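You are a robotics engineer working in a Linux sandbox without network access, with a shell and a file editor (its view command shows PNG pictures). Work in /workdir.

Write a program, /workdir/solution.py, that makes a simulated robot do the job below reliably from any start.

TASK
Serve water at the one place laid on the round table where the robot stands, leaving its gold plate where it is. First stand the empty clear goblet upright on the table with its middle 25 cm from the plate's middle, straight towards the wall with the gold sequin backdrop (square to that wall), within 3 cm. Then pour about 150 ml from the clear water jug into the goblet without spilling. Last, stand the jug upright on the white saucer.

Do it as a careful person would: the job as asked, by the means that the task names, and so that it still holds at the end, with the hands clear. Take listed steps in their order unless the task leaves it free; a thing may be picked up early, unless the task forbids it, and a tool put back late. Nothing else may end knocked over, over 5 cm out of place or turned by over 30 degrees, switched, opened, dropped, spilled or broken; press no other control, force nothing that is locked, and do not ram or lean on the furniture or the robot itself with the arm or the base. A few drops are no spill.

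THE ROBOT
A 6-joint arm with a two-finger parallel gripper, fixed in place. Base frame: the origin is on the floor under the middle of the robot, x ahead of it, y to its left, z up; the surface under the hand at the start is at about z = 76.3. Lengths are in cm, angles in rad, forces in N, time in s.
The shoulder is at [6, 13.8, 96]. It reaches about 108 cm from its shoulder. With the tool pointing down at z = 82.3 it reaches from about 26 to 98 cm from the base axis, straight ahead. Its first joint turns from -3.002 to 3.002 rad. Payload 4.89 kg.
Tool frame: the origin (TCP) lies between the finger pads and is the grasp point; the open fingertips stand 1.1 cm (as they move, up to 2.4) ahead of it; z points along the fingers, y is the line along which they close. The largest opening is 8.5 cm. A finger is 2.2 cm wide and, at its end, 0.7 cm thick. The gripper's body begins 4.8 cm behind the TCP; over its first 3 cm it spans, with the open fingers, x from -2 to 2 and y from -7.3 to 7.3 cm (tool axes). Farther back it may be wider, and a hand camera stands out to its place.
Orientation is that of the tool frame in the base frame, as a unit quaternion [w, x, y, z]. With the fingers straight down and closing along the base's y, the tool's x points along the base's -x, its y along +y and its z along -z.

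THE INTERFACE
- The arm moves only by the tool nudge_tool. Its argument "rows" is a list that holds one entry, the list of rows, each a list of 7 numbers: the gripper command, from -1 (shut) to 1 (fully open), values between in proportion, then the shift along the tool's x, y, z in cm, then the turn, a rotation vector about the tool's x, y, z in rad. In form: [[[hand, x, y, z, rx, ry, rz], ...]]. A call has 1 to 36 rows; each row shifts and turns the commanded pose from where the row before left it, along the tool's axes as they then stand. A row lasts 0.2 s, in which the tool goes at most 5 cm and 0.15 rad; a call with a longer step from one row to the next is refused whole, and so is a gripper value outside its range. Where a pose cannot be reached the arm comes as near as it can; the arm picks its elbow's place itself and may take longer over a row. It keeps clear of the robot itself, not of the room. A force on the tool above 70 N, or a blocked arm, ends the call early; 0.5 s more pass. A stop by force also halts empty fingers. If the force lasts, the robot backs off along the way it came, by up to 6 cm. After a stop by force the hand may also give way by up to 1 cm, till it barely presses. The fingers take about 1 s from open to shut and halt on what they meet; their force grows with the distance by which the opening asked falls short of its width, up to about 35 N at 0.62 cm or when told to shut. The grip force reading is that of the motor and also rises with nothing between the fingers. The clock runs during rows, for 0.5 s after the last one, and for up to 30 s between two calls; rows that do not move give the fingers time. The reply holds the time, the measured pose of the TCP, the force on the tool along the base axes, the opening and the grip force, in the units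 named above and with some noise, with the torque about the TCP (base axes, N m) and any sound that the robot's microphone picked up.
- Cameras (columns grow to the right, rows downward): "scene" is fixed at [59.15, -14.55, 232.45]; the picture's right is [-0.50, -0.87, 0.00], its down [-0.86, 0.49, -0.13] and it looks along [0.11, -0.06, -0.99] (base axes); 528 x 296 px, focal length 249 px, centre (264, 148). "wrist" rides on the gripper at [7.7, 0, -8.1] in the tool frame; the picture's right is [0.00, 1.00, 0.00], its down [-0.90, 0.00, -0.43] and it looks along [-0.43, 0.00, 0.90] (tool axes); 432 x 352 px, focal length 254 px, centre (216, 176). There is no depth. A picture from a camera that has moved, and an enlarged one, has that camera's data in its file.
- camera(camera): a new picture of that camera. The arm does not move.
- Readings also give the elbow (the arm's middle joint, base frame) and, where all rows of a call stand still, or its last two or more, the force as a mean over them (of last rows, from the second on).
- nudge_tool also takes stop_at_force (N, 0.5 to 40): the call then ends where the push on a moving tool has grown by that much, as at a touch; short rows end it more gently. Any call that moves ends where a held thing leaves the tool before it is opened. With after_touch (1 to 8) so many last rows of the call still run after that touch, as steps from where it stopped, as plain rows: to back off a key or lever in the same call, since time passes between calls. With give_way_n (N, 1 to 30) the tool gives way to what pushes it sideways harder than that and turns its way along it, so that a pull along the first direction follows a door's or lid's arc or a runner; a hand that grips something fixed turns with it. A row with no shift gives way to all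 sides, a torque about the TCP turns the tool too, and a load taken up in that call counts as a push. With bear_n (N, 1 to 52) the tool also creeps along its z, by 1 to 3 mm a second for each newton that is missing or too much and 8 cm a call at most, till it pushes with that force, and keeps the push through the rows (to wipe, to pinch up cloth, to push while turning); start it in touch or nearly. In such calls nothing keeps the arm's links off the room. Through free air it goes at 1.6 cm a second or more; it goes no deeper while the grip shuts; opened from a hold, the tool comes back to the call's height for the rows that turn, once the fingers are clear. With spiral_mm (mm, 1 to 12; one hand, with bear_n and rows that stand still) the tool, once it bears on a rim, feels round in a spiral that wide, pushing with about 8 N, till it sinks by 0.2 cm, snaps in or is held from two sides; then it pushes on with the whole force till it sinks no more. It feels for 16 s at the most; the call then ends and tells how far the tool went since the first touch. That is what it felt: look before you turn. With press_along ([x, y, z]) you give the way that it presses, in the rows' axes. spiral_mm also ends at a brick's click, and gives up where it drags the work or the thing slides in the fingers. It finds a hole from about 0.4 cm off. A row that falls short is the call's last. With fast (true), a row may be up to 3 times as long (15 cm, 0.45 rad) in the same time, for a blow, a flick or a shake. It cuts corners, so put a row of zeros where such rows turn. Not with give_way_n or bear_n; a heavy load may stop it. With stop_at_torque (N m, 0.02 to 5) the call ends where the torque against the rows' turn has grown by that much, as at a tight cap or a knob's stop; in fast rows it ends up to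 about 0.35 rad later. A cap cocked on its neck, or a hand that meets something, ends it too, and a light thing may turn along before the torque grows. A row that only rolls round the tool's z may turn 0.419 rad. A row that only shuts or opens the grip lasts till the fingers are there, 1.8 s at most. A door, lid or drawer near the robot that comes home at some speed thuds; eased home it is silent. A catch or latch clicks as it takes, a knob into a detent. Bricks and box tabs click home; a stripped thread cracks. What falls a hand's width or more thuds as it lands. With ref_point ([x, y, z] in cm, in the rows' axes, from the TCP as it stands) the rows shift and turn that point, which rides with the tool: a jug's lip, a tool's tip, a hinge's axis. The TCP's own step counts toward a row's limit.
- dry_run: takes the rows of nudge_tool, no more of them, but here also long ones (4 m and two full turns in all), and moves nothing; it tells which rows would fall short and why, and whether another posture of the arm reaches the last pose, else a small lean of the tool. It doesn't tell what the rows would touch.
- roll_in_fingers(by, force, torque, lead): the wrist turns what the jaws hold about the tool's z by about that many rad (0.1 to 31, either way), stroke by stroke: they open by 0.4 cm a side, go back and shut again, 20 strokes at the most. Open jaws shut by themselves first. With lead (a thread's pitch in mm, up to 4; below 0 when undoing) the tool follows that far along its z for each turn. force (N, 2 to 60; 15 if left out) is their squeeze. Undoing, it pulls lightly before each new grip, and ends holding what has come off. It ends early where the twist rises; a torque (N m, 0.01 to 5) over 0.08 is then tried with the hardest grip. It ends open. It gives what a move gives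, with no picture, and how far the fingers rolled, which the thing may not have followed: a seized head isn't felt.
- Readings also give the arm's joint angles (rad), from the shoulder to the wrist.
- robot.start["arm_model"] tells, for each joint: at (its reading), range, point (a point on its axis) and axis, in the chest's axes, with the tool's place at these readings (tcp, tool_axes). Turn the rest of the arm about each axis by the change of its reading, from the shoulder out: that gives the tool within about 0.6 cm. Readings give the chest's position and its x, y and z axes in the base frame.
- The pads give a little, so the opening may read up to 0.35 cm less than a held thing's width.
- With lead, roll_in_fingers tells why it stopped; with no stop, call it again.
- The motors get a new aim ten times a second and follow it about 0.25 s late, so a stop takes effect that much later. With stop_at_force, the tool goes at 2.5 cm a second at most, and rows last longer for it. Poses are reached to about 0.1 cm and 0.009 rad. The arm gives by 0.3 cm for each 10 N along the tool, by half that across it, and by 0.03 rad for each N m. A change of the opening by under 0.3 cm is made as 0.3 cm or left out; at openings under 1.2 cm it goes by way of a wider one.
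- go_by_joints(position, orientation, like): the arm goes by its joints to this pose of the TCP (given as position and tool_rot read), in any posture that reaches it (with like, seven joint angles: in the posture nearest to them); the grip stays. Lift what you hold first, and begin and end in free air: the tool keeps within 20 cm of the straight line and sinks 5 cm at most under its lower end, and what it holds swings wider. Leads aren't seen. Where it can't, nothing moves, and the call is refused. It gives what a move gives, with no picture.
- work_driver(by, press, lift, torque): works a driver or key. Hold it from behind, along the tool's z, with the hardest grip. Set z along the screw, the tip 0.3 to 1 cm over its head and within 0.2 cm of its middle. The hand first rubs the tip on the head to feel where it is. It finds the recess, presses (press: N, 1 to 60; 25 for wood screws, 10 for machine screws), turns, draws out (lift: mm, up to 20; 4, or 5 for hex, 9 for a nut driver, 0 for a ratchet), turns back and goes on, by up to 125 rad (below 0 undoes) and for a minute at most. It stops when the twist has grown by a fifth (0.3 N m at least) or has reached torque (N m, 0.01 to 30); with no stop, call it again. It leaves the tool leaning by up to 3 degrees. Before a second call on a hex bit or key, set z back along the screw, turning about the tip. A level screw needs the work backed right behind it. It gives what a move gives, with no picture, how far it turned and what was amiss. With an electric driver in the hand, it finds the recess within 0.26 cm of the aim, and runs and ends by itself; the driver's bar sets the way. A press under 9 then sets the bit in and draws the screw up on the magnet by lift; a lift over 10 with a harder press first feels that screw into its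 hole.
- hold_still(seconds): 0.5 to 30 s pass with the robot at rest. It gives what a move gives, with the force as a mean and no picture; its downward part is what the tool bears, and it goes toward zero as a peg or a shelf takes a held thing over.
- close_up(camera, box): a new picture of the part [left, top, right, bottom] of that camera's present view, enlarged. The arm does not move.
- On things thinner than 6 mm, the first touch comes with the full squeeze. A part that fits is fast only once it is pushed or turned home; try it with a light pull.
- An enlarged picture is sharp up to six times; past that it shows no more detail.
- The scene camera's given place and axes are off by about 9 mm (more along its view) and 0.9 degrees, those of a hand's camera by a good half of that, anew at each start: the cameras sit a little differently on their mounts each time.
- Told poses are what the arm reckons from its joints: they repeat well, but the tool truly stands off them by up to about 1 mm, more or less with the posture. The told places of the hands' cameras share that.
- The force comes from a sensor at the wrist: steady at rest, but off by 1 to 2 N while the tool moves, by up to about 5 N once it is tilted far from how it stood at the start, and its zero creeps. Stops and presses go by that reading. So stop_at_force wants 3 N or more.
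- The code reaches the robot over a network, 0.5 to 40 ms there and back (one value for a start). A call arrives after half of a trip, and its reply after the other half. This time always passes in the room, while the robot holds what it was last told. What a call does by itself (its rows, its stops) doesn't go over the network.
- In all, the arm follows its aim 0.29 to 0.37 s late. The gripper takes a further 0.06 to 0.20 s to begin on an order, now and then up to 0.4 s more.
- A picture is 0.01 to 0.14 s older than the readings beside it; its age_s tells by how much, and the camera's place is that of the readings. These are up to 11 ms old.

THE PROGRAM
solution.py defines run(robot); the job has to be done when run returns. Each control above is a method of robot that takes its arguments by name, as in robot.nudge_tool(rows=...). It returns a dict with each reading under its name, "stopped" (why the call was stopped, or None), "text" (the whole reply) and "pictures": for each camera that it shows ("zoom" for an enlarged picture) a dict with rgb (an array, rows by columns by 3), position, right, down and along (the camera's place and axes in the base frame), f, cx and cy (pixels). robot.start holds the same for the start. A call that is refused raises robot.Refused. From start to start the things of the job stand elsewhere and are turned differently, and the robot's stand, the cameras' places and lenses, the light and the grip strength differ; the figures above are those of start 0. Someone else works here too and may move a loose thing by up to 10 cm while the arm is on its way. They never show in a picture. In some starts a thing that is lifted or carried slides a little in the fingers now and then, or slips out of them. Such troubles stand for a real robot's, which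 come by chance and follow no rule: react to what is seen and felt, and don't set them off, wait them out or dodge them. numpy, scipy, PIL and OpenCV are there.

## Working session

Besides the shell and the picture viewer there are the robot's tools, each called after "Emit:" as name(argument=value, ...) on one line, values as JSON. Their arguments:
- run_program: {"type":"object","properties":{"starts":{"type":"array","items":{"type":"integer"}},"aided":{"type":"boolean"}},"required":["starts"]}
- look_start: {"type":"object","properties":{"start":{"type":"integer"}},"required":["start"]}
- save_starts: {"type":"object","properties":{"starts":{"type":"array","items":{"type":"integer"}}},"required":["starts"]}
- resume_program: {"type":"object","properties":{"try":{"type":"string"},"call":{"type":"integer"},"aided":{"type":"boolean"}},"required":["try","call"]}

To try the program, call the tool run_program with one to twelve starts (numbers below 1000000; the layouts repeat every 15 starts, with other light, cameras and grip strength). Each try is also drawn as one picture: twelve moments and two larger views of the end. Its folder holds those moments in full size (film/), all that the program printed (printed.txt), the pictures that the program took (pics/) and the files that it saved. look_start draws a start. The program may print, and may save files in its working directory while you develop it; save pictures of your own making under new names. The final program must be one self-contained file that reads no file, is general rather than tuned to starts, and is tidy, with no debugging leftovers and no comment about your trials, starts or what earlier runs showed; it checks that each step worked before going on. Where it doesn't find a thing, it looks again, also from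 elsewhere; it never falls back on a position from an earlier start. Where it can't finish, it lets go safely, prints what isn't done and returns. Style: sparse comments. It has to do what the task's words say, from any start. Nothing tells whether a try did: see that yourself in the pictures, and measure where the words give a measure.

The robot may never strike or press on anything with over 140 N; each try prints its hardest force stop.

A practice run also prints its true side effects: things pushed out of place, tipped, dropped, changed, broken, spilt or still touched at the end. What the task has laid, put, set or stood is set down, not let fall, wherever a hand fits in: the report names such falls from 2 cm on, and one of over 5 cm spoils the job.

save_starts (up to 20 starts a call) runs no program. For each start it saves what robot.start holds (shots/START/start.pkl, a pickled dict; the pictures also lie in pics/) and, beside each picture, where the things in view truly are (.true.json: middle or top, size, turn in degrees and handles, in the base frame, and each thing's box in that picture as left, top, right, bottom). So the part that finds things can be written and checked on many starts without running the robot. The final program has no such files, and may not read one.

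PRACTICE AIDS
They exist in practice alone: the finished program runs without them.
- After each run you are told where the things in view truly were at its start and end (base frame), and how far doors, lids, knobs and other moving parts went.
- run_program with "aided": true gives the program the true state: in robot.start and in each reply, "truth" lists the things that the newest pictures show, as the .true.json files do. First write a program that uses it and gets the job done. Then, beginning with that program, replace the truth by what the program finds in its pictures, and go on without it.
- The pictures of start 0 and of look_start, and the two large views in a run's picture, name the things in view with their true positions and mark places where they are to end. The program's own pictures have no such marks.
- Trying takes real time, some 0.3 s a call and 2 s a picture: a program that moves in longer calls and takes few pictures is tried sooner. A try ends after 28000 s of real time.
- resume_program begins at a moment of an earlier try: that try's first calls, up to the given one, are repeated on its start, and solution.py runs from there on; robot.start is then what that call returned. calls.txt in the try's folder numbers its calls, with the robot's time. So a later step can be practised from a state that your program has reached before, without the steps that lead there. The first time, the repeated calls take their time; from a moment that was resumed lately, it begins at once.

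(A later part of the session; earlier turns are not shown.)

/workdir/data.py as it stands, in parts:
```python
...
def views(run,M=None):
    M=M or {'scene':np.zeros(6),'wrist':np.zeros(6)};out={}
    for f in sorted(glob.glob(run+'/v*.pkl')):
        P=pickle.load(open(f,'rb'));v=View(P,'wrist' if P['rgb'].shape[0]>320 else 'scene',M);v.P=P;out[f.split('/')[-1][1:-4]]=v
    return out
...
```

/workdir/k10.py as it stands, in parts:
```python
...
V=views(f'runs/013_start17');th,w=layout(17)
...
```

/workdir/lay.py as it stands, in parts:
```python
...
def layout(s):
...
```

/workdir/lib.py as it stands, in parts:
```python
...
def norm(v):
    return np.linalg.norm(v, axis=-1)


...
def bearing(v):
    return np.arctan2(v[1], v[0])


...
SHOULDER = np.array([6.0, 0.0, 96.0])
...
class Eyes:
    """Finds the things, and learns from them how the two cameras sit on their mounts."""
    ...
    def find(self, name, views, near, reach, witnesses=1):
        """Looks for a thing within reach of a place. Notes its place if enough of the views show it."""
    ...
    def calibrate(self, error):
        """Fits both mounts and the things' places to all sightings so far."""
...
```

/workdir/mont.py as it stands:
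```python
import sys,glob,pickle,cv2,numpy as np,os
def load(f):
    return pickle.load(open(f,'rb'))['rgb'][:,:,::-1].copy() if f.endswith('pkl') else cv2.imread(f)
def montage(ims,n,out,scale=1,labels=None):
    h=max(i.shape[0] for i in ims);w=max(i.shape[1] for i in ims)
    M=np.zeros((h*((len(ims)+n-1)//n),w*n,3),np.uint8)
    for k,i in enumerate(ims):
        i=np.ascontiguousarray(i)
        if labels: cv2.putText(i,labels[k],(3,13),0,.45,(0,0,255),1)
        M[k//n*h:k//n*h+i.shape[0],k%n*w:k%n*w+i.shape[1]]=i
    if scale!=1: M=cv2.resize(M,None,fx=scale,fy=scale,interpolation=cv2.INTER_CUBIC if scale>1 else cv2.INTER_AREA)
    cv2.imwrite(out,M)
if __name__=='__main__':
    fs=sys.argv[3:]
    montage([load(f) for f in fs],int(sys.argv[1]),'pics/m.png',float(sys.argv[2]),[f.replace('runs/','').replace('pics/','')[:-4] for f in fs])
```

```bash
cd /workdir && cat src/e_view.py src/f_outline.py src/g_fit.py src/h_eyes.py
```

```text
# ---------------------------------------------------------------- pictures

class View:
    """A picture. Its camera's mount (shift and turn against the told pose) is shared with other views."""

    def __init__(self, picture, camera, mounts):
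        self.camera, self.mounts = camera, mounts
        self.told = (np.array(picture["position"], float),
                     np.column_stack([picture[axis] for axis in ("right", "down", "along")]))
        self.focal, self.centre = picture["f"], np.array([picture["cx"], picture["cy"]]) - 0.5
        rgb = cv2.GaussianBlur(np.float32(picture["rgb"]), (0, 0), 0.6)
        self.size = np.array(rgb.shape[1::-1])
        self.light = np.log(rgb.mean(axis=2) + 25)
        warmth = (rgb[..., 0] - rgb[..., 2]) / (rgb[..., 0] + rgb[..., 2] + 30)
        pale = (np.abs(warmth) < 0.11) & (self.light >= np.median(self.light))
        self.warmth = warmth - (np.median(warmth[pale]) if pale.any() else 0)
        self.gold = np.clip((self.warmth - 0.04) / 0.1, 0, 1)

    def pose(self):
        mount = self.mounts[self.camera]
        return compose(self.told, (mount[:3], rotation(mount[3:])))

    def project(self, points):
        local = apply(inverse(self.pose()), points)
        return self.centre + self.focal * local[..., :2] / np.maximum(local[..., 2:], 0.1)

    def rays(self, pixels):
        flat = (pixels - self.centre) / self.focal
        return np.concatenate([flat, np.ones_like(flat[..., :1])], axis=-1) @ self.pose()[1].T

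    def scale(self, point):
        """Pixels to the cm at that point."""
        return self.focal / norm(point - self.told[0])

    def shows(self, points):
        pixels = self.project(points)
        return np.all((pixels > 2) & (pixels < self.size - 3), axis=-1)

    def sample(self, layer, points):
        return pick(layer, self.project(points))


def pick(layer, pixels):
    """The layer's values at a grid of pixels; NaN outside it."""
    return cv2.remap(layer, np.float32(pixels), None, cv2.INTER_LINEAR, borderValue=np.nan)


def level_grid(centre, reach, step, height):
    offsets = step * np.arange(-round(reach / step), round(reach / step) + 1)
    x, y = np.meshgrid(centre[0] + offsets, centre[1] + offsets)
    return np.dstack([x, y, np.full_like(x, TABLE + height)])


def stand_pattern():
    """Points on and beside the gold stand, weighted so that a perfect match sums to 1."""
    def grid(xs, ys):
        return np.array([[x, y, 0.5] for x in xs for y in ys])

    base = grid(np.linspace(-14.3, 14.3, 7), np.linspace(-9.8, 9.8, 6))
    around = np.vstack([grid([-17, 17], np.linspace(-10, 10, 6)), grid(np.linspace(-14, 14, 8), [-12.5, 12.5])])
    bars = np.vstack([np.linspace(FRAME_CORNERS[i], FRAME_CORNERS[j], 14)[2:] for i, j in ((2, 1), (3, 4))])
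    beside = np.vstack([bars + offset for offset in ([3, 3, 0], [-3, -3, 0], [3, -3, 0], [-3, 3, 0])])
    parts = (base, 0.6), (around, -0.6), (bars, 0.4), (beside, -0.4)
    return np.vstack([p for p, _ in parts]), np.concatenate([np.full(len(p), w / len(p)) for p, w in parts])


def match_stand(views, centre, reach, step, yaws):
    """The best match and place of the stand that carries the chandelier."""
    places = level_grid(centre, reach, step, 0)
    gold = np.max([np.nan_to_num(view.sample(view.gold, places)) for view in views], axis=0)
    places = places[(cv2.GaussianBlur(gold, (0, 0), 7 / step) > 0.25) & (norm(places[..., :2]) > 70)][:4000]
    points, weights = stand_pattern()
    best = 0.0, None
    for yaw in yaws if len(places) else ():
        spots = places[:, None] + points @ rz(yaw).T
        match = np.mean([np.nan_to_num(view.sample(view.gold, spots)) @ weights for view in views], axis=0)
        if match.max() > best[0]:
            best = match.max(), np.array([*places[match.argmax(), :2], yaw, 0])
    return best


def match_backdrop(view):
    """The length (pixels) of the gold band's level edges in the view, and the bearing square to its wall."""
    rise = np.gradient(cv2.GaussianBlur(view.gold, (0, 0), 1.0), axis=0)
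    rows, columns = np.nonzero(np.abs(rise) > 0.03)
    rays = view.rays(np.column_stack([columns, rows]))
    best = 0.0, None
    for yaw in np.arange(-np.pi, np.pi, 0.005):
        depth = rays[:, :2] @ heading(yaw)
        weights = rise[rows, columns] / np.hypot(rays[:, 2], depth)
        edges = np.histogram(np.arctan2(rays[:, 2], depth), 800, (-0.8, 0.8), weights=weights)[0]
        edges = 6 * gaussian_filter1d(edges, 1.5)
        length = np.sqrt(max(-edges.min() * edges.max(), 0))
        if length > best[0]:
            best = length, yaw
    return best


# ---------------------------------------------------------------- outlines

def jug_rim():
    rim = ring(4.9, 20.9, 96)
    from_spout = np.arctan2(rim[:, 1], -rim[:, 0])
    rim[:, :2] *= 1 + 0.265 * np.exp(-(from_spout[:, None] / 0.35) ** 2)
    return rim


Outline = namedtuple("Outline", "curve kind contrast slack")
OUTLINES = {
    "plate": [Outline(ring(16.6, 1.6), "gold", 0.1, 0.08)],
    "saucer": [Outline(ring(7.47, 1.9), "edge", 0.05, 0.08), Outline(ring(3.27, 0.6, 30), "line", 0.02, 0.25)],
    "goblet": [Outline(ring(3.63, 14.75, 48), "line", 0.1, 0.08), Outline(ring(3.25, 0.15, 42), "line", 0.07, 0.1)],
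    "jug": [Outline(jug_rim(), "line", 0.25, 0.06)]}


def across(curve):
    """Unit normals of a closed plane curve, pointing outwards."""
    along = np.roll(curve, -1, axis=0) - np.roll(curve, 1, axis=0)
    normals = along[:, ::-1] * [1, -1] / (norm(along)[:, None] + 1e-9)
    return normals * np.sign(np.sum(normals * (curve - curve.mean(axis=0))))


def layer_for(view, kind, scale):
    """The picture, reduced to what marks an outline of that kind."""
    if kind == "line":
        size = 2 * int(max(3, 0.4 * scale)) + 1
        return cv2.morphologyEx(view.light, cv2.MORPH_BLACKHAT, np.ones((size, size)))
    return 0.2 * view.gold if kind == "gold" else view.light + 5 * np.minimum(view.warmth, 0.03)


def contours(view, outline, grid, step):
    """The clear contours on a level grid, as vectors at twice their normal's angle."""
    scale = view.scale(grid.mean(axis=(0, 1)))
    layer = cv2.GaussianBlur(layer_for(view, outline.kind, scale), (0, 0), max(0.5 * step * scale, 0.3))
    dy, dx = np.nan_to_num(np.gradient(view.sample(layer, grid)))
    tensor = cv2.GaussianBlur(np.dstack([dx * dx - dy * dy, 2 * dx * dy, dx * dx + dy * dy]), (0, 0), 1.0)
    return tensor[..., :2] / (tensor[..., 2:] + (0.15 * outline.contrast) ** 2)


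def votes(view, name, centre, reach, step):
    """How well the thing's outlines match the view, for each place of a grid."""
    matches = []
    for outline in OUTLINES[name]:
        circle = ring(np.median(norm(outline.curve[:, :2])), 0, 360)[:, :2]
        cells = np.rint(circle / step).astype(int)
        pad = cells.max()
        grid = level_grid(centre, step * (round(reach / step) + pad), step, centre[3] + outline.curve[0, 2])
        field = contours(view, outline, grid, step)
        kernel = np.zeros((2 * pad + 1, 2 * pad + 1, 2))
        np.add.at(kernel, (cells[:, 1] + pad, cells[:, 0] + pad), heading(2 * bearing(circle.T)).T / len(circle))
        matches.append(sum(cv2.filter2D(field[..., i], -1, kernel[..., i]) for i in (0, 1))[pad:-pad, pad:-pad])
    return np.average(matches, axis=0, weights=[len(outline.curve) for outline in OUTLINES[name]])


class Sighting:
    """Where a view shows the outlines of a thing that is within reach (cm) of a pose."""

    def __init__(self, view, name, pose, reach):
        self.view = view
        self.count = sum(len(outline.curve) for outline in OUTLINES[name])
        parts = [self.follow(outline, apply(pose, outline.curve), reach) for outline in OUTLINES[name]]
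        self.points, self.pixels, self.normals, self.slack = map(np.concatenate, zip(*parts))

    def follow(self, outline, points, reach):
        scale = self.view.scale(points.mean(axis=0))
        pixels = self.view.project(points)
        normals = across(pixels)
        width, limit = max(1.0, 0.1 * scale), max(reach * scale, 2.5)
        offsets = np.arange(-limit - 3 * width, limit + 3 * width, width / 4)
        spots = pixels[:, None] + offsets[:, None] * normals[:, None]
        along = width * (normals[:, ::-1] * [1, -1])[:, None]
        layer = layer_for(self.view, outline.kind, scale)
        profile = np.mean([pick(layer, spots + t * along) for t in (-1.5, 0, 1.5)], axis=0)
        order = 2 if outline.kind == "line" else 1
        strength = np.nan_to_num(-4 ** order * gaussian_filter1d(profile, 4, order=order))
        strength *= np.clip(1 - 0.4 * (offsets / limit) ** 2, 0, 1)
        best = offsets[strength.argmax(axis=1)]
        clear = (strength.max(axis=1) > 0.15 * outline.contrast) & (np.abs(best) < limit)
        slack = np.full(len(points), max(0.5, outline.slack * scale))
        return [part[clear] for part in (outline.curve, pixels + best[:, None] * normals, normals, slack)]

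    def misfit(self, pose, most=2):
        """How far each point is seen from where the pose puts it, levelling off for strays."""
        off = np.sum((self.view.project(apply(pose, self.points)) - self.pixels) * self.normals, axis=1) / self.slack
        return off / np.hypot(1, off / most)

    def support(self, pose):
        """The share of the outlines that is seen where the pose puts it."""
        return np.sum(np.abs(self.misfit(pose)) < 1) / self.count


def fit_outlines(views, name, pose_of, start, doubt):
    """Adjusts the values from which pose_of makes a thing's pose, until its outlines fit the views."""
    def misfit(x):
        return np.concatenate([sighting.misfit(pose_of(start + x * doubt)) for sighting in sightings] + [x])

    change = np.zeros(len(start))
    for reach in (0.8, 0.5, 0.5):
        sightings = [Sighting(view, name, pose_of(start + change * doubt), reach) for view in views]
        change = least_squares(misfit, change, ftol=1e-4).x
    return start + change * doubt, sightings


def rim_darkness(view, poses):
    """For each pose of the jug, how dark a line the view shows along its rim."""
    spots = np.array([apply(pose, OUTLINES["jug"][0].curve) for pose in poses])
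    scale = view.scale(spots[0, 0])
    layer = cv2.GaussianBlur(np.minimum(layer_for(view, "line", scale), 0.6), (0, 0), 0.2 * scale)
    return np.nan_to_num(view.sample(layer, spots)).mean(axis=1)


def freedom(name):
    """The scales on which a thing's x, y and yaw are fitted; round things have no yaw."""
    return np.array([1, 1, 0.2 * (name == "jug")])


def sight(view, name, place):
    """Fits a standing thing to one view. Returns its place, the support and the sighting."""
    if name == "jug":
        shifts = level_grid(place, 0.3, 0.3, 0)[..., :2].reshape(-1, 2)
        places = np.array([[*shift, yaw, place[3]] for shift in shifts for yaw in np.arange(-np.pi, np.pi, 0.07)])
        place = places[rim_darkness(view, map(standing, places)).argmax()]
    place, (sighting,) = fit_outlines([view], name, standing, place, [*freedom(name), 0.5])
    return place, sighting.support(standing(place)), sighting


def peaks(match, count, spacing):
    match = match.copy()
    for _ in range(count):
        column, row = cv2.minMaxLoc(match)[3]
        yield row, column
        cv2.circle(match, (column, row), spacing, -9, -1)


# ---------------------------------------------------------------- keeping track of the things

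MOUNT_DOUBT = {"wrist": [0.5] * 3 + [0.007] * 3, "scene": [0.6, 0.6, 1.0] + [0.012] * 3}
SURE_SUPPORT = {"plate": 0.5, "saucer": 0.65, "goblet": 0.5, "jug": 0.62}


class Eyes:
    """Finds the things, and learns from them how the two cameras sit on their mounts."""

    def __init__(self, robot):
        self.robot = robot
        self.mounts = {camera: np.zeros(6) for camera in MOUNT_DOUBT}
        self.error = {"wrist": 1.6, "scene": 9.0}
        self.first = {camera: View(robot.start["pictures"][camera], camera, self.mounts) for camera in MOUNT_DOUBT}
        self.things = {}
        self.records = []

    def picture(self, camera="wrist"):
        return View(self.robot.camera(camera=camera)["pictures"][camera], camera, self.mounts)

    def enlarged(self, target, radius):
        """The scene camera's picture of a ball round the target."""
        scene = self.first["scene"]
        half = scene.size * min(1.15 * radius * scene.scale(target) / scene.size[1], 0.5)
        middle = np.clip(scene.project(target), half, scene.size - half)
        box = [float(edge) for edge in (*(middle - half), *(middle + half))]
        return View(self.robot.close_up(camera="scene", box=box)["pictures"]["zoom"], "scene", self.mounts)

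    def find(self, name, views, near, reach, witnesses=1):
        """Looks for a thing within reach of a place. Notes its place if enough of the views show it."""
        step = 0.4 if name == "plate" else 0.2
        grid = level_grid(near, reach, step, 0)[..., :2]
        matches = [votes(view, name, near, reach, step) for view in views]
        errors = [self.error[view.camera] for view in views]
        total = sum(0.2 * match + cv2.dilate(match, np.ones((2 * int(error / step) + 1,) * 2))
                    for match, error in zip(matches, errors))
        candidates = []
        for peak in peaks(total, 3, int(3 / step)):
            seen = []
            for view, match, error in zip(views, matches, errors):
                spot = grid[next(peaks(match - (norm(grid - grid[peak]) > 1.5 * error), 1, 1))]
                place, support, sighting = sight(view, name, np.array([*spot, 0, near[3]]))
                if support > 0.8 * SURE_SUPPORT[name] and apart(place, spot) < 1.5:
                    seen.append((support, place, sighting))
            candidates.append(seen)
        seen = max(candidates, key=lambda seen: sum(entry[0] for entry in seen))
        if len(seen) < witnesses or max(entry[0] for entry in seen) < SURE_SUPPORT[name]:
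            return False
        place = max(seen, key=lambda entry: entry[0] / self.error[entry[2].view.camera])[1]
        self.note(name, np.append(place[:3], near[3]), [s for _, p, s in seen if abs(wrap(p[2] - place[2])) < 0.12])
        return True

    def note(self, name, place, sightings):
        def misfit(x):
            pose = standing(place + [*x * freedom(name), 0])
            return np.concatenate([s.misfit(pose) / self.error[s.view.camera] for s in sightings] + [x])

        place = self.things[name] = place + [*least_squares(misfit, np.zeros(3)).x * freedom(name), 0]
        error = min(self.error[sighting.view.camera] for sighting in sightings)
        for known, old, earlier in self.records:
            if known == name and apart(old, place) < error and abs(wrap(old[2] - place[2])) < 0.05:
                earlier += sightings
                return
        self.records.append((name, place, sightings))

    def calibrate(self, error):
        """Fits both mounts and the things' places to all sightings so far."""
        def settle(x):
            for values, new in zip(unknowns, np.split(start + x * doubt, cuts)):
                values[:] = new

        def misfit(x):
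            settle(x)
            prior = np.concatenate([start[:12] / doubt[:12] + x[:12], 0.1 * x[12:]])
            return np.concatenate([0.4 * s.misfit(standing(place), most) for _, place, sightings in self.records
                                   for s in sightings] + [prior])

        unknowns = [*self.mounts.values()] + [place[:3] for _, place, _ in self.records]
        cuts = np.cumsum([len(values) for values in unknowns])
        doubt = np.concatenate([*MOUNT_DOUBT.values()] + [freedom(name) for name, _, _ in self.records])
        for most in (200, 2):
            start = np.concatenate(unknowns)
            settle(least_squares(misfit, np.zeros(len(start)), ftol=1e-4, max_nfev=25).x)
        self.things.update({name: place for name, place, _ in self.records})
        self.error.update({s.view.camera: error for _, _, sightings in self.records for s in sightings})
```

```bash
cd /workdir && cat src/dev.py src/x1.py k9.py data.py lay.py t.py; cat old/e6.py
```

```text
import pickle
np.set_printoptions(precision=2,suppress=True,linewidth=200)
NPIC=[0]
def dump(P,name,**kw):
    pickle.dump(dict(P,**kw),open(f'v{NPIC[0]:03d}_{name}.pkl','wb'));NPIC[0]+=1
def truth(d,name,key='centre'):
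    for t in d.get('truth') or []:
        if t['name']==name and key in t: return t
def dproj(P,X):
    D=np.asarray(X,float)-P['position'];z=D@P['along']
    return np.stack([P['cx']+P['f']*(D@P['right'])/z,P['cy']+P['f']*(D@P['down'])/z],-1)
SC={}
def dzoom(a,name,X,half,cam='scene'):
    if cam=='wrist' or cam not in SC: SC[cam]=a.robot.camera(camera=cam)['pictures'][cam]
    P=SC[cam]
    u,v=dproj(P,X);h=half*P['f']/((X-P['position'])@P['along']);H,W=P['rgb'].shape[:2]
    h=min(h,H/2);w=h*W/H;u=np.clip(u,w,W-w);v=np.clip(v,h,H-h)
    d=a.robot.close_up(camera=cam,box=[float(x) for x in(u-w,v-h,u+w,v+h)])
    dump(d['pictures']['zoom'],name,tool=a.pose,truth=d.get('truth'));return d
def dpic(a,name,cam='wrist'):
    d=a.robot.camera(camera=cam);dump(d['pictures'][cam],name,tool=a.pose,truth=d.get('truth'));return d
SKIP=('time','position','tool_rot','wrist_force','ft_torque','gripper_width','gripper_force','stopped','text','pictures','joint angles','elbow','chest position','chest axes','truth','arm_model','mean force',"joints allow a turn about the tool's z of")
def show(a,tag=''):
    d=a.reply
    print(tag,'t',d['time'],'p',a.pose[0],'err',a.pose[0]-a.aim[0],np.degrees(rotvec(a.pose[1]@a.aim[1].T)),'F',d.get('mean force',d['wrist_force']),'T',d['ft_torque'],'w',a.width,d['gripper_force'],d['stopped'] or '',{k:v for k,v in d.items() if k not in SKIP} or '')
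def tshow(d,name):
    t=truth(d,name);print('   TRUE',name,t and {k:t[k] for k in t if k not in('name','size')});return t
def true_things(a):
    d=a.robot.camera(camera='scene')
    T=truth(d,'front round table','top');wall=np.radians(T['yaw']+90);r=wall+np.pi/2
    j=truth(d,'water jug');y=np.radians(j['yaw'])
    th=dict(saucer=np.array(truth(d,'saucer','top')['top'][:2]),goblet=np.array(truth(d,'goblet')['centre'][:2]),
      jug=np.array([*(j['centre'][:2]-2.2*heading(y)),y]),stand=np.array([*(T['top'][:2]+rz(r)[:2,:2]@[-1.3,1.8]),r+np.radians(128)]))
    d=dzoom(a,'plate',over(T['top'][:2]+rz(r)[:2,:2]@[-13,56]),25)
    P=d['pictures']['zoom'];m=(cv2.cvtColor(P['rgb'],cv2.COLOR_RGB2HSV)[...,1]>90).astype(np.uint8)
    m=cv2.morphologyEx(m,cv2.MORPH_OPEN,np.ones((9,9)))
    (u,v),_,_=cv2.fitEllipse(cv2.convexHull(max(cv2.findContours(m,0,1)[0],key=cv2.contourArea)))
    r=P['along']+(u-P['cx'])/P['f']*P['right']+(v-P['cy'])/P['f']*P['down']
    th['plate']=(P['position']+r*(78-P['position'][2])/r[2])[:2]
    return th,wall
def viewpoints(arm, camera, target, distance, things,pitches=(.5,.8,1.1)):
    found=[]
    for az in bearing(target-SHOULDER)+np.arange(-2.8,3.3,.4):
        for pitch in pitches:
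            axes=pointing(az,pitch)
            pose=target-axes@apply(camera,distance*np.array([0,-.17,.985])),axes
            found+=[q for q in (joints_for(pose,f) for f in(1,-1)) if clearance(q,things)>4]
    return sorted(found,key=lambda q:norm((q-arm.joints)/JOINT_STEP))
def outlook(az,pitch,radial,height):
    return joints_for((over(SHOULDER[:2]+radial*heading(az),height),pointing(az,pitch)),-1)
def run(robot):
    a=Arm(robot);M={'scene':np.zeros(6),'wrist':np.zeros(6)}
    cam=compose(inverse(a.pose),View(robot.start['pictures']['wrist'],'wrist',M).told)
    v=View(robot.start['pictures']['scene'],'scene',M);m,st=match_stand([v],[0,0],150,1.5,np.arange(0,np.pi,.06))
    d=robot.camera(camera='scene');j=truth(d,'water jug');y=np.radians(j['yaw'])
    th=dict(stand=st,saucer=np.array(truth(d,'saucer','top')['top'][:2]),goblet=np.array(truth(d,'goblet')['centre'][:2]),jug=np.array([*(j['centre'][:2]-2.2*heading(y)),y]))
    b=bearing(st[:2]-SHOULDER[:2])
    for k,az in enumerate((.65,0)):
        q=outlook(b+az,.65,43,42);print(q,clearance(q,th));a.travel(q,th);dpic(a,'survey')
    a.travel(outlook(b+.5,-.35,48,55),th);dpic(a,'wall')
    dzoom(a,'scene',over((th['goblet']+th['jug'][:2]+th['saucer'])/3,5),40)
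    th2,wall=true_things(a);th['plate']=th2['plate']
    for name,h,dist in(('plate',2,48),('saucer',2,30),('jug',19,28),('goblet',9,28)):
        X=over(th[name],h)
        if name!='plate': dzoom(a,'s'+name,X,18)
        V=viewpoints(a,cam,X,dist,th);print(name,len(V))
        if not V: continue
        a.travel(V[0],th);dpic(a,name);show(a,name)
        if name=='plate':
            R=a.pose[1]
            q=next(q for q in V if tool_pose(q)[1][:,1]@R[:,1]<-.3);a.travel(q,th);dpic(a,name);show(a,name)
    print('CREEP',[a.rest(2.5)[2] for _ in range(20)])
from data import *
import sys
class R:pass
N=('plate','saucer','goblet','jug')
for s in S13:
    r=R();r.start=pickle.load(open(f'shots/{s}/start.pkl','rb'));e=Eyes(r);V=views(f'runs/013_start{s}',e.mounts);th,w=layout(s);t=time.time()
    def rep(tag):print(s,tag,*[(e.things[n][:len(th[n])]-th[n]) for n in N if n in e.things],round(time.time()-t,1))
    S=[V['000_survey'],V['001_survey'],V['003_scene']];c=np.array([*(th['stand'][:2]*.62),0,0])
    ok=[e.find('plate',S,c,50,1)];e.calibrate(1.6);rep('a')
    ok+=[e.find(n,S,c,50,2) for n in N[1:]];e.calibrate(1.2);rep('b')
    ok+=[e.find('plate',[V[k]],e.things['plate'],12) for k in('005_plate','006_plate')[:int(sys.argv[1])]]
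    ok+=[e.find(n,[v for k,v in V.items() if k[4:] in(n,'s'+n)],e.things[n],12) for n in N[1:]];e.calibrate(.6);rep('c')
    m,st=match_stand([V['001_survey']],th['stand'],6,.4,th['stand'][2]+np.arange(-.16,.16,.015))
    l,y=match_backdrop(V['002_wall'])
    print('   ',all(ok),len(e.records),e.mounts['wrist']*([1]*3+[57]*3),e.mounts['scene']*([1]*3+[57]*3),'stand',round(m,2),st[:3]-th['stand'],'wall',round(l),np.degrees(wrap(y-w)).round(1))
from lib import *
from lay import layout
import pickle,time,glob
from mont import montage
np.set_printoptions(precision=2,suppress=True,linewidth=200)
def views(run,M=None):
    M=M or {'scene':np.zeros(6),'wrist':np.zeros(6)};out={}
    for f in sorted(glob.glob(run+'/v*.pkl')):
        P=pickle.load(open(f,'rb'));v=View(P,'wrist' if P['rgb'].shape[0]>320 else 'scene',M);v.P=P;out[f.split('/')[-1][1:-4]]=v
    return out
S13=(1,2,3,7,9,12,13,16,17)
import json,numpy as np
PL={0:(40.8,-9.4),1:(42.4,-9),2:(22.5,-45.8),3:(28.4,-47.6),4:(27.5,-50.8),5:(22.5,-45.8),6:(22.5,-45.8),7:(22.5,-50.8),8:(43.5,-8.7),9:(37.4,-46),10:(34.5,-43),11:(17.5,-50.8),12:(44.8,-12.9),13:(44.8,-12.9),14:(36,-43)}
def layout(s):
    seen={}
    for c in('scene','wrist'):
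        for t in json.load(open(f'/workdir/shots/{s}/pics/000_{c}.true.json'))['things']: seen[t['name']+('T' if 'top' in t else '')]=t
    T=seen['front round tableT'];wall=np.radians(T['yaw']+90);r=wall+np.pi/2
    M=np.array([[np.cos(r),-np.sin(r)],[np.sin(r),np.cos(r)]])
    j=seen['water jug'];y=np.radians(j['yaw'])
    th=dict(plate=np.array(PL[s%15]),saucer=np.array(seen['saucerT']['top'][:2]),goblet=np.array(seen['goblet']['centre'][:2]),
      jug=np.array([j['centre'][0]-2.2*np.cos(y),j['centre'][1]-2.2*np.sin(y),y]),stand=np.array([*(T['top'][:2]+M@[-1.3,1.8]),r+np.radians(128)]))
    return th,wall
for f in ('a_core','b_things','c_plan'): exec(open(f'src/{f}.py').read())
from lay import layout
import time
np.set_printoptions(precision=2,suppress=True,linewidth=200)
for s in range(15):
    th,wall=layout(s);th['goblet']=th['plate']+25*heading(wall)
    t=time.time();r=plan_pouring(th);t=time.time()-t
    if not r: print(s,None);continue
    h,yaw=r;o=without(th,'jug');st=jug_state(standing(th['jug'],5));rad=bearing(th['goblet']-SHOULDER[:2])
    print(s,f'{t:.1f}s',h.side,h.pitch,h.flip,'turn %.2f dir %.0f entry %.1f lift %.1f room %.1f'%(yaw-st[3],np.degrees(wrap(yaw+np.pi-rad)),h.entry_gap(standing(th['jug']),o),h.gap(st,o),h.pouring_gap(yaw,o)),len(h.way(st,pouring_state(th['goblet'],yaw,.8),o)),h.joints(st),h.joints(pouring_state(th['goblet'],yaw,1.3)))
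def run(robot):
    a=Arm(robot);th,wall=true_things(a);print(th)
    def stem(place,h=0):
        R=pointing(bearing(place-SHOULDER[:2]),.45);return over(place,STEM_GRIP+h)-.9*R[:,2],R
    g=stem(th['goblet']);goal=th['plate']+25*heading(wall)
    a.travel(joints_for(backed_off(g,9),-1),th);show(a,'pre');dpic(a,'pre')
    a.opening=5;a.line(g,1.5);a.rest();show(a,'at');a.grip(0);a.rest();show(a,'shut');dpic(a,'shut')
    a.shift(1.5*UP,.5);a.rest();show(a,'lift');tshow(dzoom(a,'g',a.pose[0],15),'goblet')
    a.line(stem(goal,1.5),1.5);a.rest();show(a,'there');dpic(a,'there')
    a.line(stem(goal,0),.3);a.rest();show(a,'down');a.grip(5);a.line(backed_off(a.aim,9));show(a,'back');tshow(dzoom(a,'g',a.pose[0],15),'goblet')
    th['goblet']=goal
    h,yaw=plan_pouring(th);grip=h.grip;P=compose(standing(th['jug']),grip);print(h.side,h.pitch,h.flip);tool=h.tool
    a.opening=4;a.travel(joints_for(backed_off(P,9),h.flip),th);show(a,'pre');dpic(a,'pre')
    a.line(P,1.2);a.rest();show(a,'at');a.grip(0);a.rest();show(a,'shut');dpic(a,'shut')
    a.shift(5*UP,.6);a.rest();show(a,'lift');dpic(a,'lift');tshow(dzoom(a,'j',a.pose[0],20),'water jug')
    s0=h.state(a.aim);way=h.way(s0,pouring_state(goal,yaw,.8),without(th,'jug'))
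    a.trace([a.aim]+[tool(s) for u,v in zip(way,way[1:]) for s in between(u,v,h.STEP)],2)
    a.rest();show(a,'over');tshow(dzoom(a,'j',over(goal,17),18),'water jug');dpic(a,'w')
    print('CALLMARK')
    t0=.8
    for t in np.radians([55,60,62,64,66,67,68,69,70,71,72,73,74,75,76,77,78]):
        a.trace([a.aim]+[tool(pouring_state(goal,yaw,x)) for x in np.linspace(t0,t,6)[1:]],.6);t0=t;show(a,'  mv')
        a.rest(1);show(a,f'  tilt');a.rest(1);show(a,f'tilt {np.degrees(t):.0f}')
        if round(np.degrees(t))%2==0:
            d=dzoom(a,'j',over(goal,17),14);tshow(d,'water jug');print('   pred',apply(compose(a.pose,inverse(grip)),np.array([2.2,0,10.5])),np.degrees(wrap(yaw)))
    dpic(a,'w')
    a.trace([a.aim]+[tool(pouring_state(goal,yaw,x)) for x in np.linspace(t0,.8,16)[1:]],1);a.rest();show(a,'back');tshow(dzoom(a,'j',over(goal,12),12),'goblet')
```

```bash
cd /workdir && cat k10.py; cat src/[a-h]_*.py > lib.py; cat > k11.py <<'E'
from data import *
import sys,lib
class R:pass
N=('plate','saucer','goblet','jug')
_s=lib.sight
def sight2(view,name,place):
    r=_s(view,name,place);print('      ',view.camera,name,place,'->',r[0],round(r[1],2));return r
lib.sight=sight2
for s in (9,17):
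    r=R();r.start=pickle.load(open(f'shots/{s}/start.pkl','rb'));e=Eyes(r);V=views(f'runs/013_start{s}',e.mounts);th,w=layout(s);t=time.time()
    print(th)
    S=[V['000_survey'],V['001_survey'],V['003_scene']];c=np.array([*(th['stand'][:2]*.62),0,0])
    print(e.find('plate',S,c,50,1));e.calibrate(1.6);print(e.error,e.mounts)
    for n in N[1:]:print(e.find(n,S,c,50,2))
E
python3 k11.py
```

```text
from data import *
ims=[]
for s in (1,7,17):
    V=views(f'runs/013_start{s}');th,w=layout(s);view=V['002_wall']
    view.mounts['wrist']={1:np.array([0,0,0,0.06,.22,-.08]),7:np.array([0,0,0,-.61,-.15,.45]),17:np.array([0,0,0,0,0,-.56])}[s]/57
    u=np.arange(1.1,-.2,-.001);z=np.arange(.2,-.35,-.002);n=heading(w);l=heading(w+np.pi/2)
    X=view.pose()[0]+100*np.dstack([n[0]+u[None]*l[0]+0*z[:,None],n[1]+u[None]*l[1]+0*z[:,None],z[:,None]+0*u[None]])
    im=cv2.remap(view.P['rgb'][...,::-1].copy(),np.float32(view.project(X)),None,1);im[::20,::4]=(0,255,0);ims.append(im)
montage(ims,1,'pics/m.png')
V=views(f'runs/013_start17');th,w=layout(17)
for k in('003_scene','009_sjug','010_jug','000_survey'):
  for n in('plate','jug'):
    v=V[k];c=np.array([*th[n][:2],0,0]);m=votes(v,n,c,9,.2);g=level_grid(c,9,.2,0)[...,:2];p=g[next(peaks(m,1,1))];print(k,n,p,sight(v,n,np.array([*p,0,0]))[:2],th[n])
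{'plate': array([ 37.4, -46. ]), 'saucer': array([ 66.6, -42.4]), 'goblet': array([ 48., -77.]), 'jug': array([ 65.  , -63.2 ,  -1.57]), 'stand': array([  43.7 , -103.2 ,    8.52])}
       wrist plate [ 36.69 -45.98   0.     0.  ] -> [ 36.86 -45.82   0.    -0.16] 0.78
       wrist plate [ 37.09 -45.18   0.     0.  ] -> [ 37.11 -45.47   0.    -0.26] 0.83
       scene plate [ 41.49 -45.18   0.     0.  ] -> [ 38.42 -44.51   0.    -2.45] 0.92
       wrist plate [ 36.29 -45.58   0.     0.  ] -> [ 36.86 -45.82   0.    -0.16] 0.78
       wrist plate [ 36.69 -45.18   0.     0.  ] -> [ 37.11 -45.47   0.    -0.26] 0.83
       scene plate [ 41.49 -45.18   0.     0.  ] -> [ 38.42 -44.51   0.    -2.45] 0.92
       wrist plate [ 36.69 -45.98   0.     0.  ] -> [ 36.86 -45.82   0.    -0.16] 0.78
       wrist plate [ 36.69 -45.98   0.     0.  ] -> [ 37.11 -45.47   0.    -0.26] 0.83
       scene plate [ 41.49 -45.18   0.     0.  ] -> [ 38.42 -44.51   0.    -2.45] 0.92
True
{'wrist': 1.6, 'scene': 9.0} {'wrist': array([-0.12, -0.34,  0.04,  0.01,  0.  ,  0.  ]), 'scene': array([-0.,  0., -0.,  0.,  0.,  0.])}
       wrist saucer [ 66.49 -42.38   0.     0.  ] -> [ 66.7  -42.43   0.    -0.05] 0.94
       wrist saucer [ 66.89 -42.78   0.     0.  ] -> [ 66.64 -42.44   0.     0.21] 0.82
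       scene saucer [ 69.09 -41.98   0.     0.  ] -> [ 67.6  -41.25   0.    -1.85] 0.99
       wrist saucer [ 67.09 -41.78   0.     0.  ] -> [ 66.72 -42.45   0.    -0.08] 0.94
       wrist saucer [ 67.29 -41.98   0.     0.  ] -> [ 66.67 -42.44   0.     0.19] 0.82
       scene saucer [ 69.09 -41.98   0.     0.  ] -> [ 67.6  -41.25   0.    -1.85] 0.99
       wrist saucer [ 66.29 -41.78   0.     0.  ] -> [ 66.72 -42.45   0.    -0.09] 0.94
       wrist saucer [ 66.09 -41.98   0.     0.  ] -> [ 66.66 -42.44   0.     0.18] 0.81
       scene saucer [ 69.09 -41.98   0.     0.  ] -> [ 67.6  -41.25   0.    -1.85] 0.99
True
       wrist goblet [ 48.29 -76.58   0.     0.  ] -> [ 48.17 -78.08   0.    -1.07] 0.41
       wrist goblet [ 48.49 -77.58   0.     0.  ] -> [ 48.35 -77.5    0.    -0.38] 0.62
       scene goblet [ 51.29 -75.38   0.     0.  ] -> [ 49.52 -75.7    0.    -1.41] 0.66
       wrist goblet [ 47.69 -76.38   0.     0.  ] -> [ 48.17 -78.07   0.    -1.06] 0.41
       wrist goblet [ 47.69 -76.38   0.     0.  ] -> [ 48.32 -77.46   0.    -0.33] 0.61
       scene goblet [ 51.29 -75.38   0.     0.  ] -> [ 49.52 -75.7    0.    -1.41] 0.66
       wrist goblet [ 47.69 -77.18   0.     0.  ] -> [ 48.17 -78.12   0.    -1.1 ] 0.41
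       wrist goblet [ 48.29 -77.78   0.     0.  ] -> [ 48.36 -77.52   0.    -0.39] 0.61
       scene goblet [ 51.29 -75.38   0.     0.  ] -> [ 49.52 -75.7    0.    -1.41] 0.66
True
       wrist jug [ 65.29 -62.98   0.     0.  ] -> [ 64.96 -63.01  -1.6    0.12] 0.8
       wrist jug [ 65.29 -62.98   0.     0.  ] -> [ 65.14 -63.16  -1.56   0.15] 0.81
       scene jug [ 67.89 -62.38   0.     0.  ] -> [ 67.33 -62.18  -0.16  -0.27] 0.61
       wrist jug [ 64.89 -63.58   0.     0.  ] -> [ 64.97 -63.02  -1.59   0.11] 0.8
       wrist jug [ 64.89 -63.58   0.     0.  ] -> [ 65.14 -63.15  -1.56   0.16] 0.81
       scene jug [ 67.89 -62.38   0.     0.  ] -> [ 67.33 -62.18  -0.16  -0.27] 0.61
       wrist jug [ 65.29 -63.78   0.     0.  ] -> [ 64.97 -63.04  -1.59   0.09] 0.8
       wrist jug [ 65.69 -63.38   0.     0.  ] -> [ 65.17 -63.17  -1.55   0.13] 0.81
       scene jug [ 67.89 -62.38   0.     0.  ] -> [ 67.33 -62.18  -0.16  -0.27] 0.61
True
{'plate': array([ 22.5, -45.8]), 'saucer': array([ 60.1, -34.1]), 'goblet': array([ 43., -72.]), 'jug': array([ 53.6 , -51.98,   3.11]), 'stand': array([ 38.7 , -98.2 ,   8.52])}
       wrist plate [ 22.79 -44.88   0.     0.  ] -> [ 22.22 -45.01   0.    -0.4 ] 0.28
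       wrist plate [ 22.79 -45.28   0.     0.  ] -> [ 22.66 -45.28   0.    -0.47] 0.75
       scene plate [ 29.19 -47.68   0.     0.  ] -> [ 23.98 -45.98   0.    -3.71] 0.78
       wrist plate [ 22.39 -45.28   0.     0.  ] -> [ 22.22 -45.05   0.    -0.46] 0.29
       wrist plate [ 22.79 -45.68   0.     0.  ] -> [ 22.65 -45.28   0.    -0.47] 0.75
       scene plate [ 29.19 -47.68   0.     0.  ] -> [ 23.98 -45.98   0.    -3.71] 0.78
       wrist plate [ 23.19 -45.28   0.     0.  ] -> [ 22.22 -45.03   0.    -0.42] 0.28
       wrist plate [ 22.79 -45.68   0.     0.  ] -> [ 22.65 -45.28   0.    -0.47] 0.75
       scene plate [ 29.19 -47.68   0.     0.  ] -> [ 23.98 -45.98   0.    -3.71] 0.78
True
{'wrist': 1.6, 'scene': 9.0} {'wrist': array([ 0.  , -0.2 , -0.39,  0.  ,  0.  , -0.  ]), 'scene': array([-0., -0., -0., -0., -0.,  0.])}
       wrist saucer [ 59.79 -33.68   0.     0.  ] -> [ 60.05 -33.81   0.    -0.21] 0.97
       wrist saucer [ 60.59 -34.28   0.     0.  ] -> [ 60.39 -34.03   0.     0.14] 0.78
       scene saucer [ 64.19 -35.88   0.     0.  ] -> [ 61.83 -34.43   0.    -2.39] 0.9
       wrist saucer [ 59.59 -34.48   0.     0.  ] -> [ 60.06 -33.83   0.    -0.24] 0.98
       wrist saucer [ 59.79 -34.68   0.     0.  ] -> [ 60.37 -34.03   0.     0.18] 0.77
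       scene saucer [ 64.19 -35.88   0.     0.  ] -> [ 61.83 -34.43   0.    -2.39] 0.9
       wrist saucer [ 60.59 -34.68   0.     0.  ] -> [ 60.06 -33.83   0.    -0.24] 0.98
       wrist saucer [ 60.79 -34.48   0.     0.  ] -> [ 60.4  -34.03   0.     0.15] 0.78
       scene saucer [ 64.19 -35.88   0.     0.  ] -> [ 61.83 -34.43   0.    -2.39] 0.9
True
       wrist goblet [ 42.99 -71.28   0.     0.  ] -> [ 42.56 -72.34   0.    -1.05] 0.4
       wrist goblet [ 43.19 -71.48   0.     0.  ] -> [ 43.04 -72.02   0.    -0.24] 0.73
       scene goblet [ 48.19 -72.48   0.     0.  ] -> [ 46.09 -72.44   0.    -1.69] 0.52
       wrist goblet [ 42.19 -71.88   0.     0.  ] -> [ 42.56 -72.32   0.    -1.02] 0.4
       wrist goblet [ 42.39 -72.08   0.     0.  ] -> [ 43.04 -72.03   0.    -0.26] 0.72
       scene goblet [ 48.19 -72.48   0.     0.  ] -> [ 46.09 -72.44   0.    -1.69] 0.52
       wrist goblet [ 42.59 -70.68   0.     0.  ] -> [ 42.56 -72.32   0.    -1.02] 0.4
       wrist goblet [ 42.19 -71.08   0.     0.  ] -> [ 43.03 -72.     0.    -0.23] 0.72
       scene goblet [ 48.19 -72.48   0.     0.  ] -> [ 46.09 -72.44   0.    -1.69] 0.52
False
       wrist jug [ 53.79 -51.68   0.     0.  ] -> [ 53.48 -51.69   3.07  -0.04] 0.98
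       wrist jug [ 53.79 -52.28   0.     0.  ] -> [ 53.77 -51.9   -3.21   0.19] 0.95
       scene jug [ 58.39 -53.28   0.     0.  ] -> [ 58.43 -53.51  -1.    -0.36] 0.69
       wrist jug [ 52.99 -51.48   0.     0.  ] -> [ 53.48 -51.68   3.07  -0.03] 0.98
       wrist jug [ 53.19 -51.28   0.     0.  ] -> [ 53.78 -51.9   -3.21   0.19] 0.98
       scene jug [ 58.39 -53.28   0.     0.  ] -> [ 58.43 -53.51  -1.    -0.36] 0.69
       wrist jug [ 54.59 -52.28   0.     0.  ] -> [ 53.47 -51.5   -0.5    0.2 ] 0.71
       wrist jug [ 54.39 -52.48   0.     0.  ] -> [ 53.79 -51.91   3.07   0.17] 0.96
       scene jug [ 58.39 -53.28   0.     0.  ] -> [ 58.43 -53.51  -1.    -0.36] 0.69
True
```

```bash
cd /workdir && cat src/x2.py; ls runs | tr '\n' ' '; ls runs/014_start11; grep -n "TRUE" runs/012*/printed.txt | head -5; cat > k0.py <<'E'
from data import *
for s in range(15):
    th,w=layout(s);a=bearing(th['stand'][:2]-SHOULDER[:2])
    print(s,round(a,2),round(norm(th['stand'][:2]-SHOULDER[:2])),round(w-a,2),[(n,round(bearing(th[n][:2]-SHOULDER[:2])-a,2),round(norm(th[n][:2]-SHOULDER[:2]))) for n in('plate','saucer','goblet','jug')])
E
python3 k0.py | sed 's/np.float64//g'
```

```text
def dry(a,poses):
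    rows=[];aim=a.aim
    for p in poses:
        s,t=compose(inverse(aim),p);rows.append([1.,*map(float,s),*map(float,rotvec(t))]);aim=p
    return a.robot.dry_run(rows=[rows])['text']
def run(robot):
    a=Arm(robot);th={}
    q=np.array([-1.29,-.3,1.78,-.84,-1.1,-.39])
    a.travel(q,th);print(a.joints)
    for q2,q3 in((-.3,1.78),(-.2,1.78),(-.1,1.78),(-.3,2.0),(-.3,2.2),(-.1,2.),(-.3,1.5)):
        g=q.copy();g[1:3]=q2,q3
        Q=[q+(g-q)*k/3 for k in(1,2,3)]+[g-[.04*k,0,0,0,0,0] for k in range(1,34)]
        print(q2,q3,np.array([arm_balls(x)[1] for x in Q]).round(0));print(dry(a,[tool_pose(x) for x in Q])[:700])
    q[0]=-1.94
    try:a.travel(q,th)
    except Trouble:pass
    print(a.reply['text']);show(a);a.rest();show(a)
002_start1 003_start0 004_start10 005_start10 006_start10 007_start5 008_start5 009_start5 010_start5 011_start5 012_start5 013_start1 013_start11 013_start12 013_start13 013_start16 013_start17 013_start2 013_start3 013_start7 013_start9 014_start11 calls.txt
film
film.png
pics
printed.txt
solution.py
6:   TRUE goblet {'centre': [42.9, -72.1, 85.2], 'yaw': -180.0, 'tilt': 0, 'foot_top_z': [77.7, 92.6]}
10:   TRUE goblet {'centre': [21.3, -67.9, 83.7], 'yaw': 166.0, 'tilt': 0, 'foot_top_z': [76.3, 91.1]}
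16:   TRUE water jug {'centre': [69.5, -48.9, 91.2], 'yaw': 110.0, 'tilt': 3, 'foot_top_z': [80.2, 102.3], 'handles': [[66.7, -41.6, 94.6]]}
18:   TRUE water jug {'centre': [11.0, -57.4, 94.3], 'yaw': 141.0, 'tilt': 47, 'foot_top_z': [80.5, 108.1], 'handles': [[8.3, -55.4, 102.1]]}
26:   TRUE water jug {'centre': [11.1, -57.6, 96.3], 'yaw': 143.0, 'tilt': 61, 'foot_top_z': [83.3, 109.4], 'handles': [[9.8, -57.0, 104.7]]}
0 -0.47 94 -0.32 [('plate', (0.2), 36), ('saucer', (0.74), 51), ('goblet', (0.17), 71), ('jug', (0.48), 71)]
1 -0.42 95 -0.37 [('plate', (0.17), 37), ('saucer', (0.66), 54), ('goblet', (0.18), 74), ('jug', (0.6), 75)]
2 -1.25 104 5.96 [('plate', (0.02), 49), ('saucer', (0.69), 64), ('goblet', (0.15), 81), ('jug', (0.42), 70)]
3 -1.22 110 5.93 [('plate', (0.09), 53), ('saucer', (0.61), 71), ('goblet', (0.15), 88), ('jug', (0.46), 83)]
4 -1.22 110 5.93 [('plate', (0.05), 55), ('saucer', (0.55), 64), ('goblet', (0.15), 88), ('jug', (0.53), 88)]
5 -1.25 104 5.96 [('plate', (0.02), 49), ('saucer', (0.6), 56), ('goblet', (0.15), 81), ('jug', (0.57), 82)]
6 -1.25 104 5.96 [('plate', (0.02), 49), ('saucer', (0.63), 54), ('goblet', (0.15), 81), ('jug', (0.59), 78)]
7 -1.26 108 5.98 [('plate', (0.01), 53), ('saucer', (0.66), 81), ('goblet', (0.14), 85), ('jug', (0.39), 68)]
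8 -0.42 95 -0.37 [('plate', (0.19), 38), ('saucer', (0.75), 65), ('goblet', (0.18), 74), ('jug', (0.48), 74)]
9 -1.22 110 5.93 [('plate', (0.25), 56), ('saucer', (0.61), 74), ('goblet', (0.15), 88), ('jug', (0.4), 86)]
10 -1.25 104 5.96 [('plate', (0.26), 52), ('saucer', (0.68), 68), ('goblet', (0.15), 81), ('jug', (0.43), 79)]
11 -1.31 107 6.02 [('plate', (-0.04), 52), ('saucer', (0.44), 60), ('goblet', (0.13), 83), ('jug', (0.49), 79)]
12 -0.42 95 -0.37 [('plate', (0.09), 41), ('saucer', (0.7), 52), ('goblet', (0.18), 74), ('jug', (0.67), 75)]
13 -0.42 95 -0.37 [('plate', (0.09), 41), ('saucer', (0.75), 60), ('goblet', (0.18), 74), ('jug', (0.48), 74)]
14 -1.2 105 5.92 [('plate', (0.24), 52), ('saucer', (0.65), 70), ('goblet', (0.16), 83), ('jug', (0.43), 83)]
```

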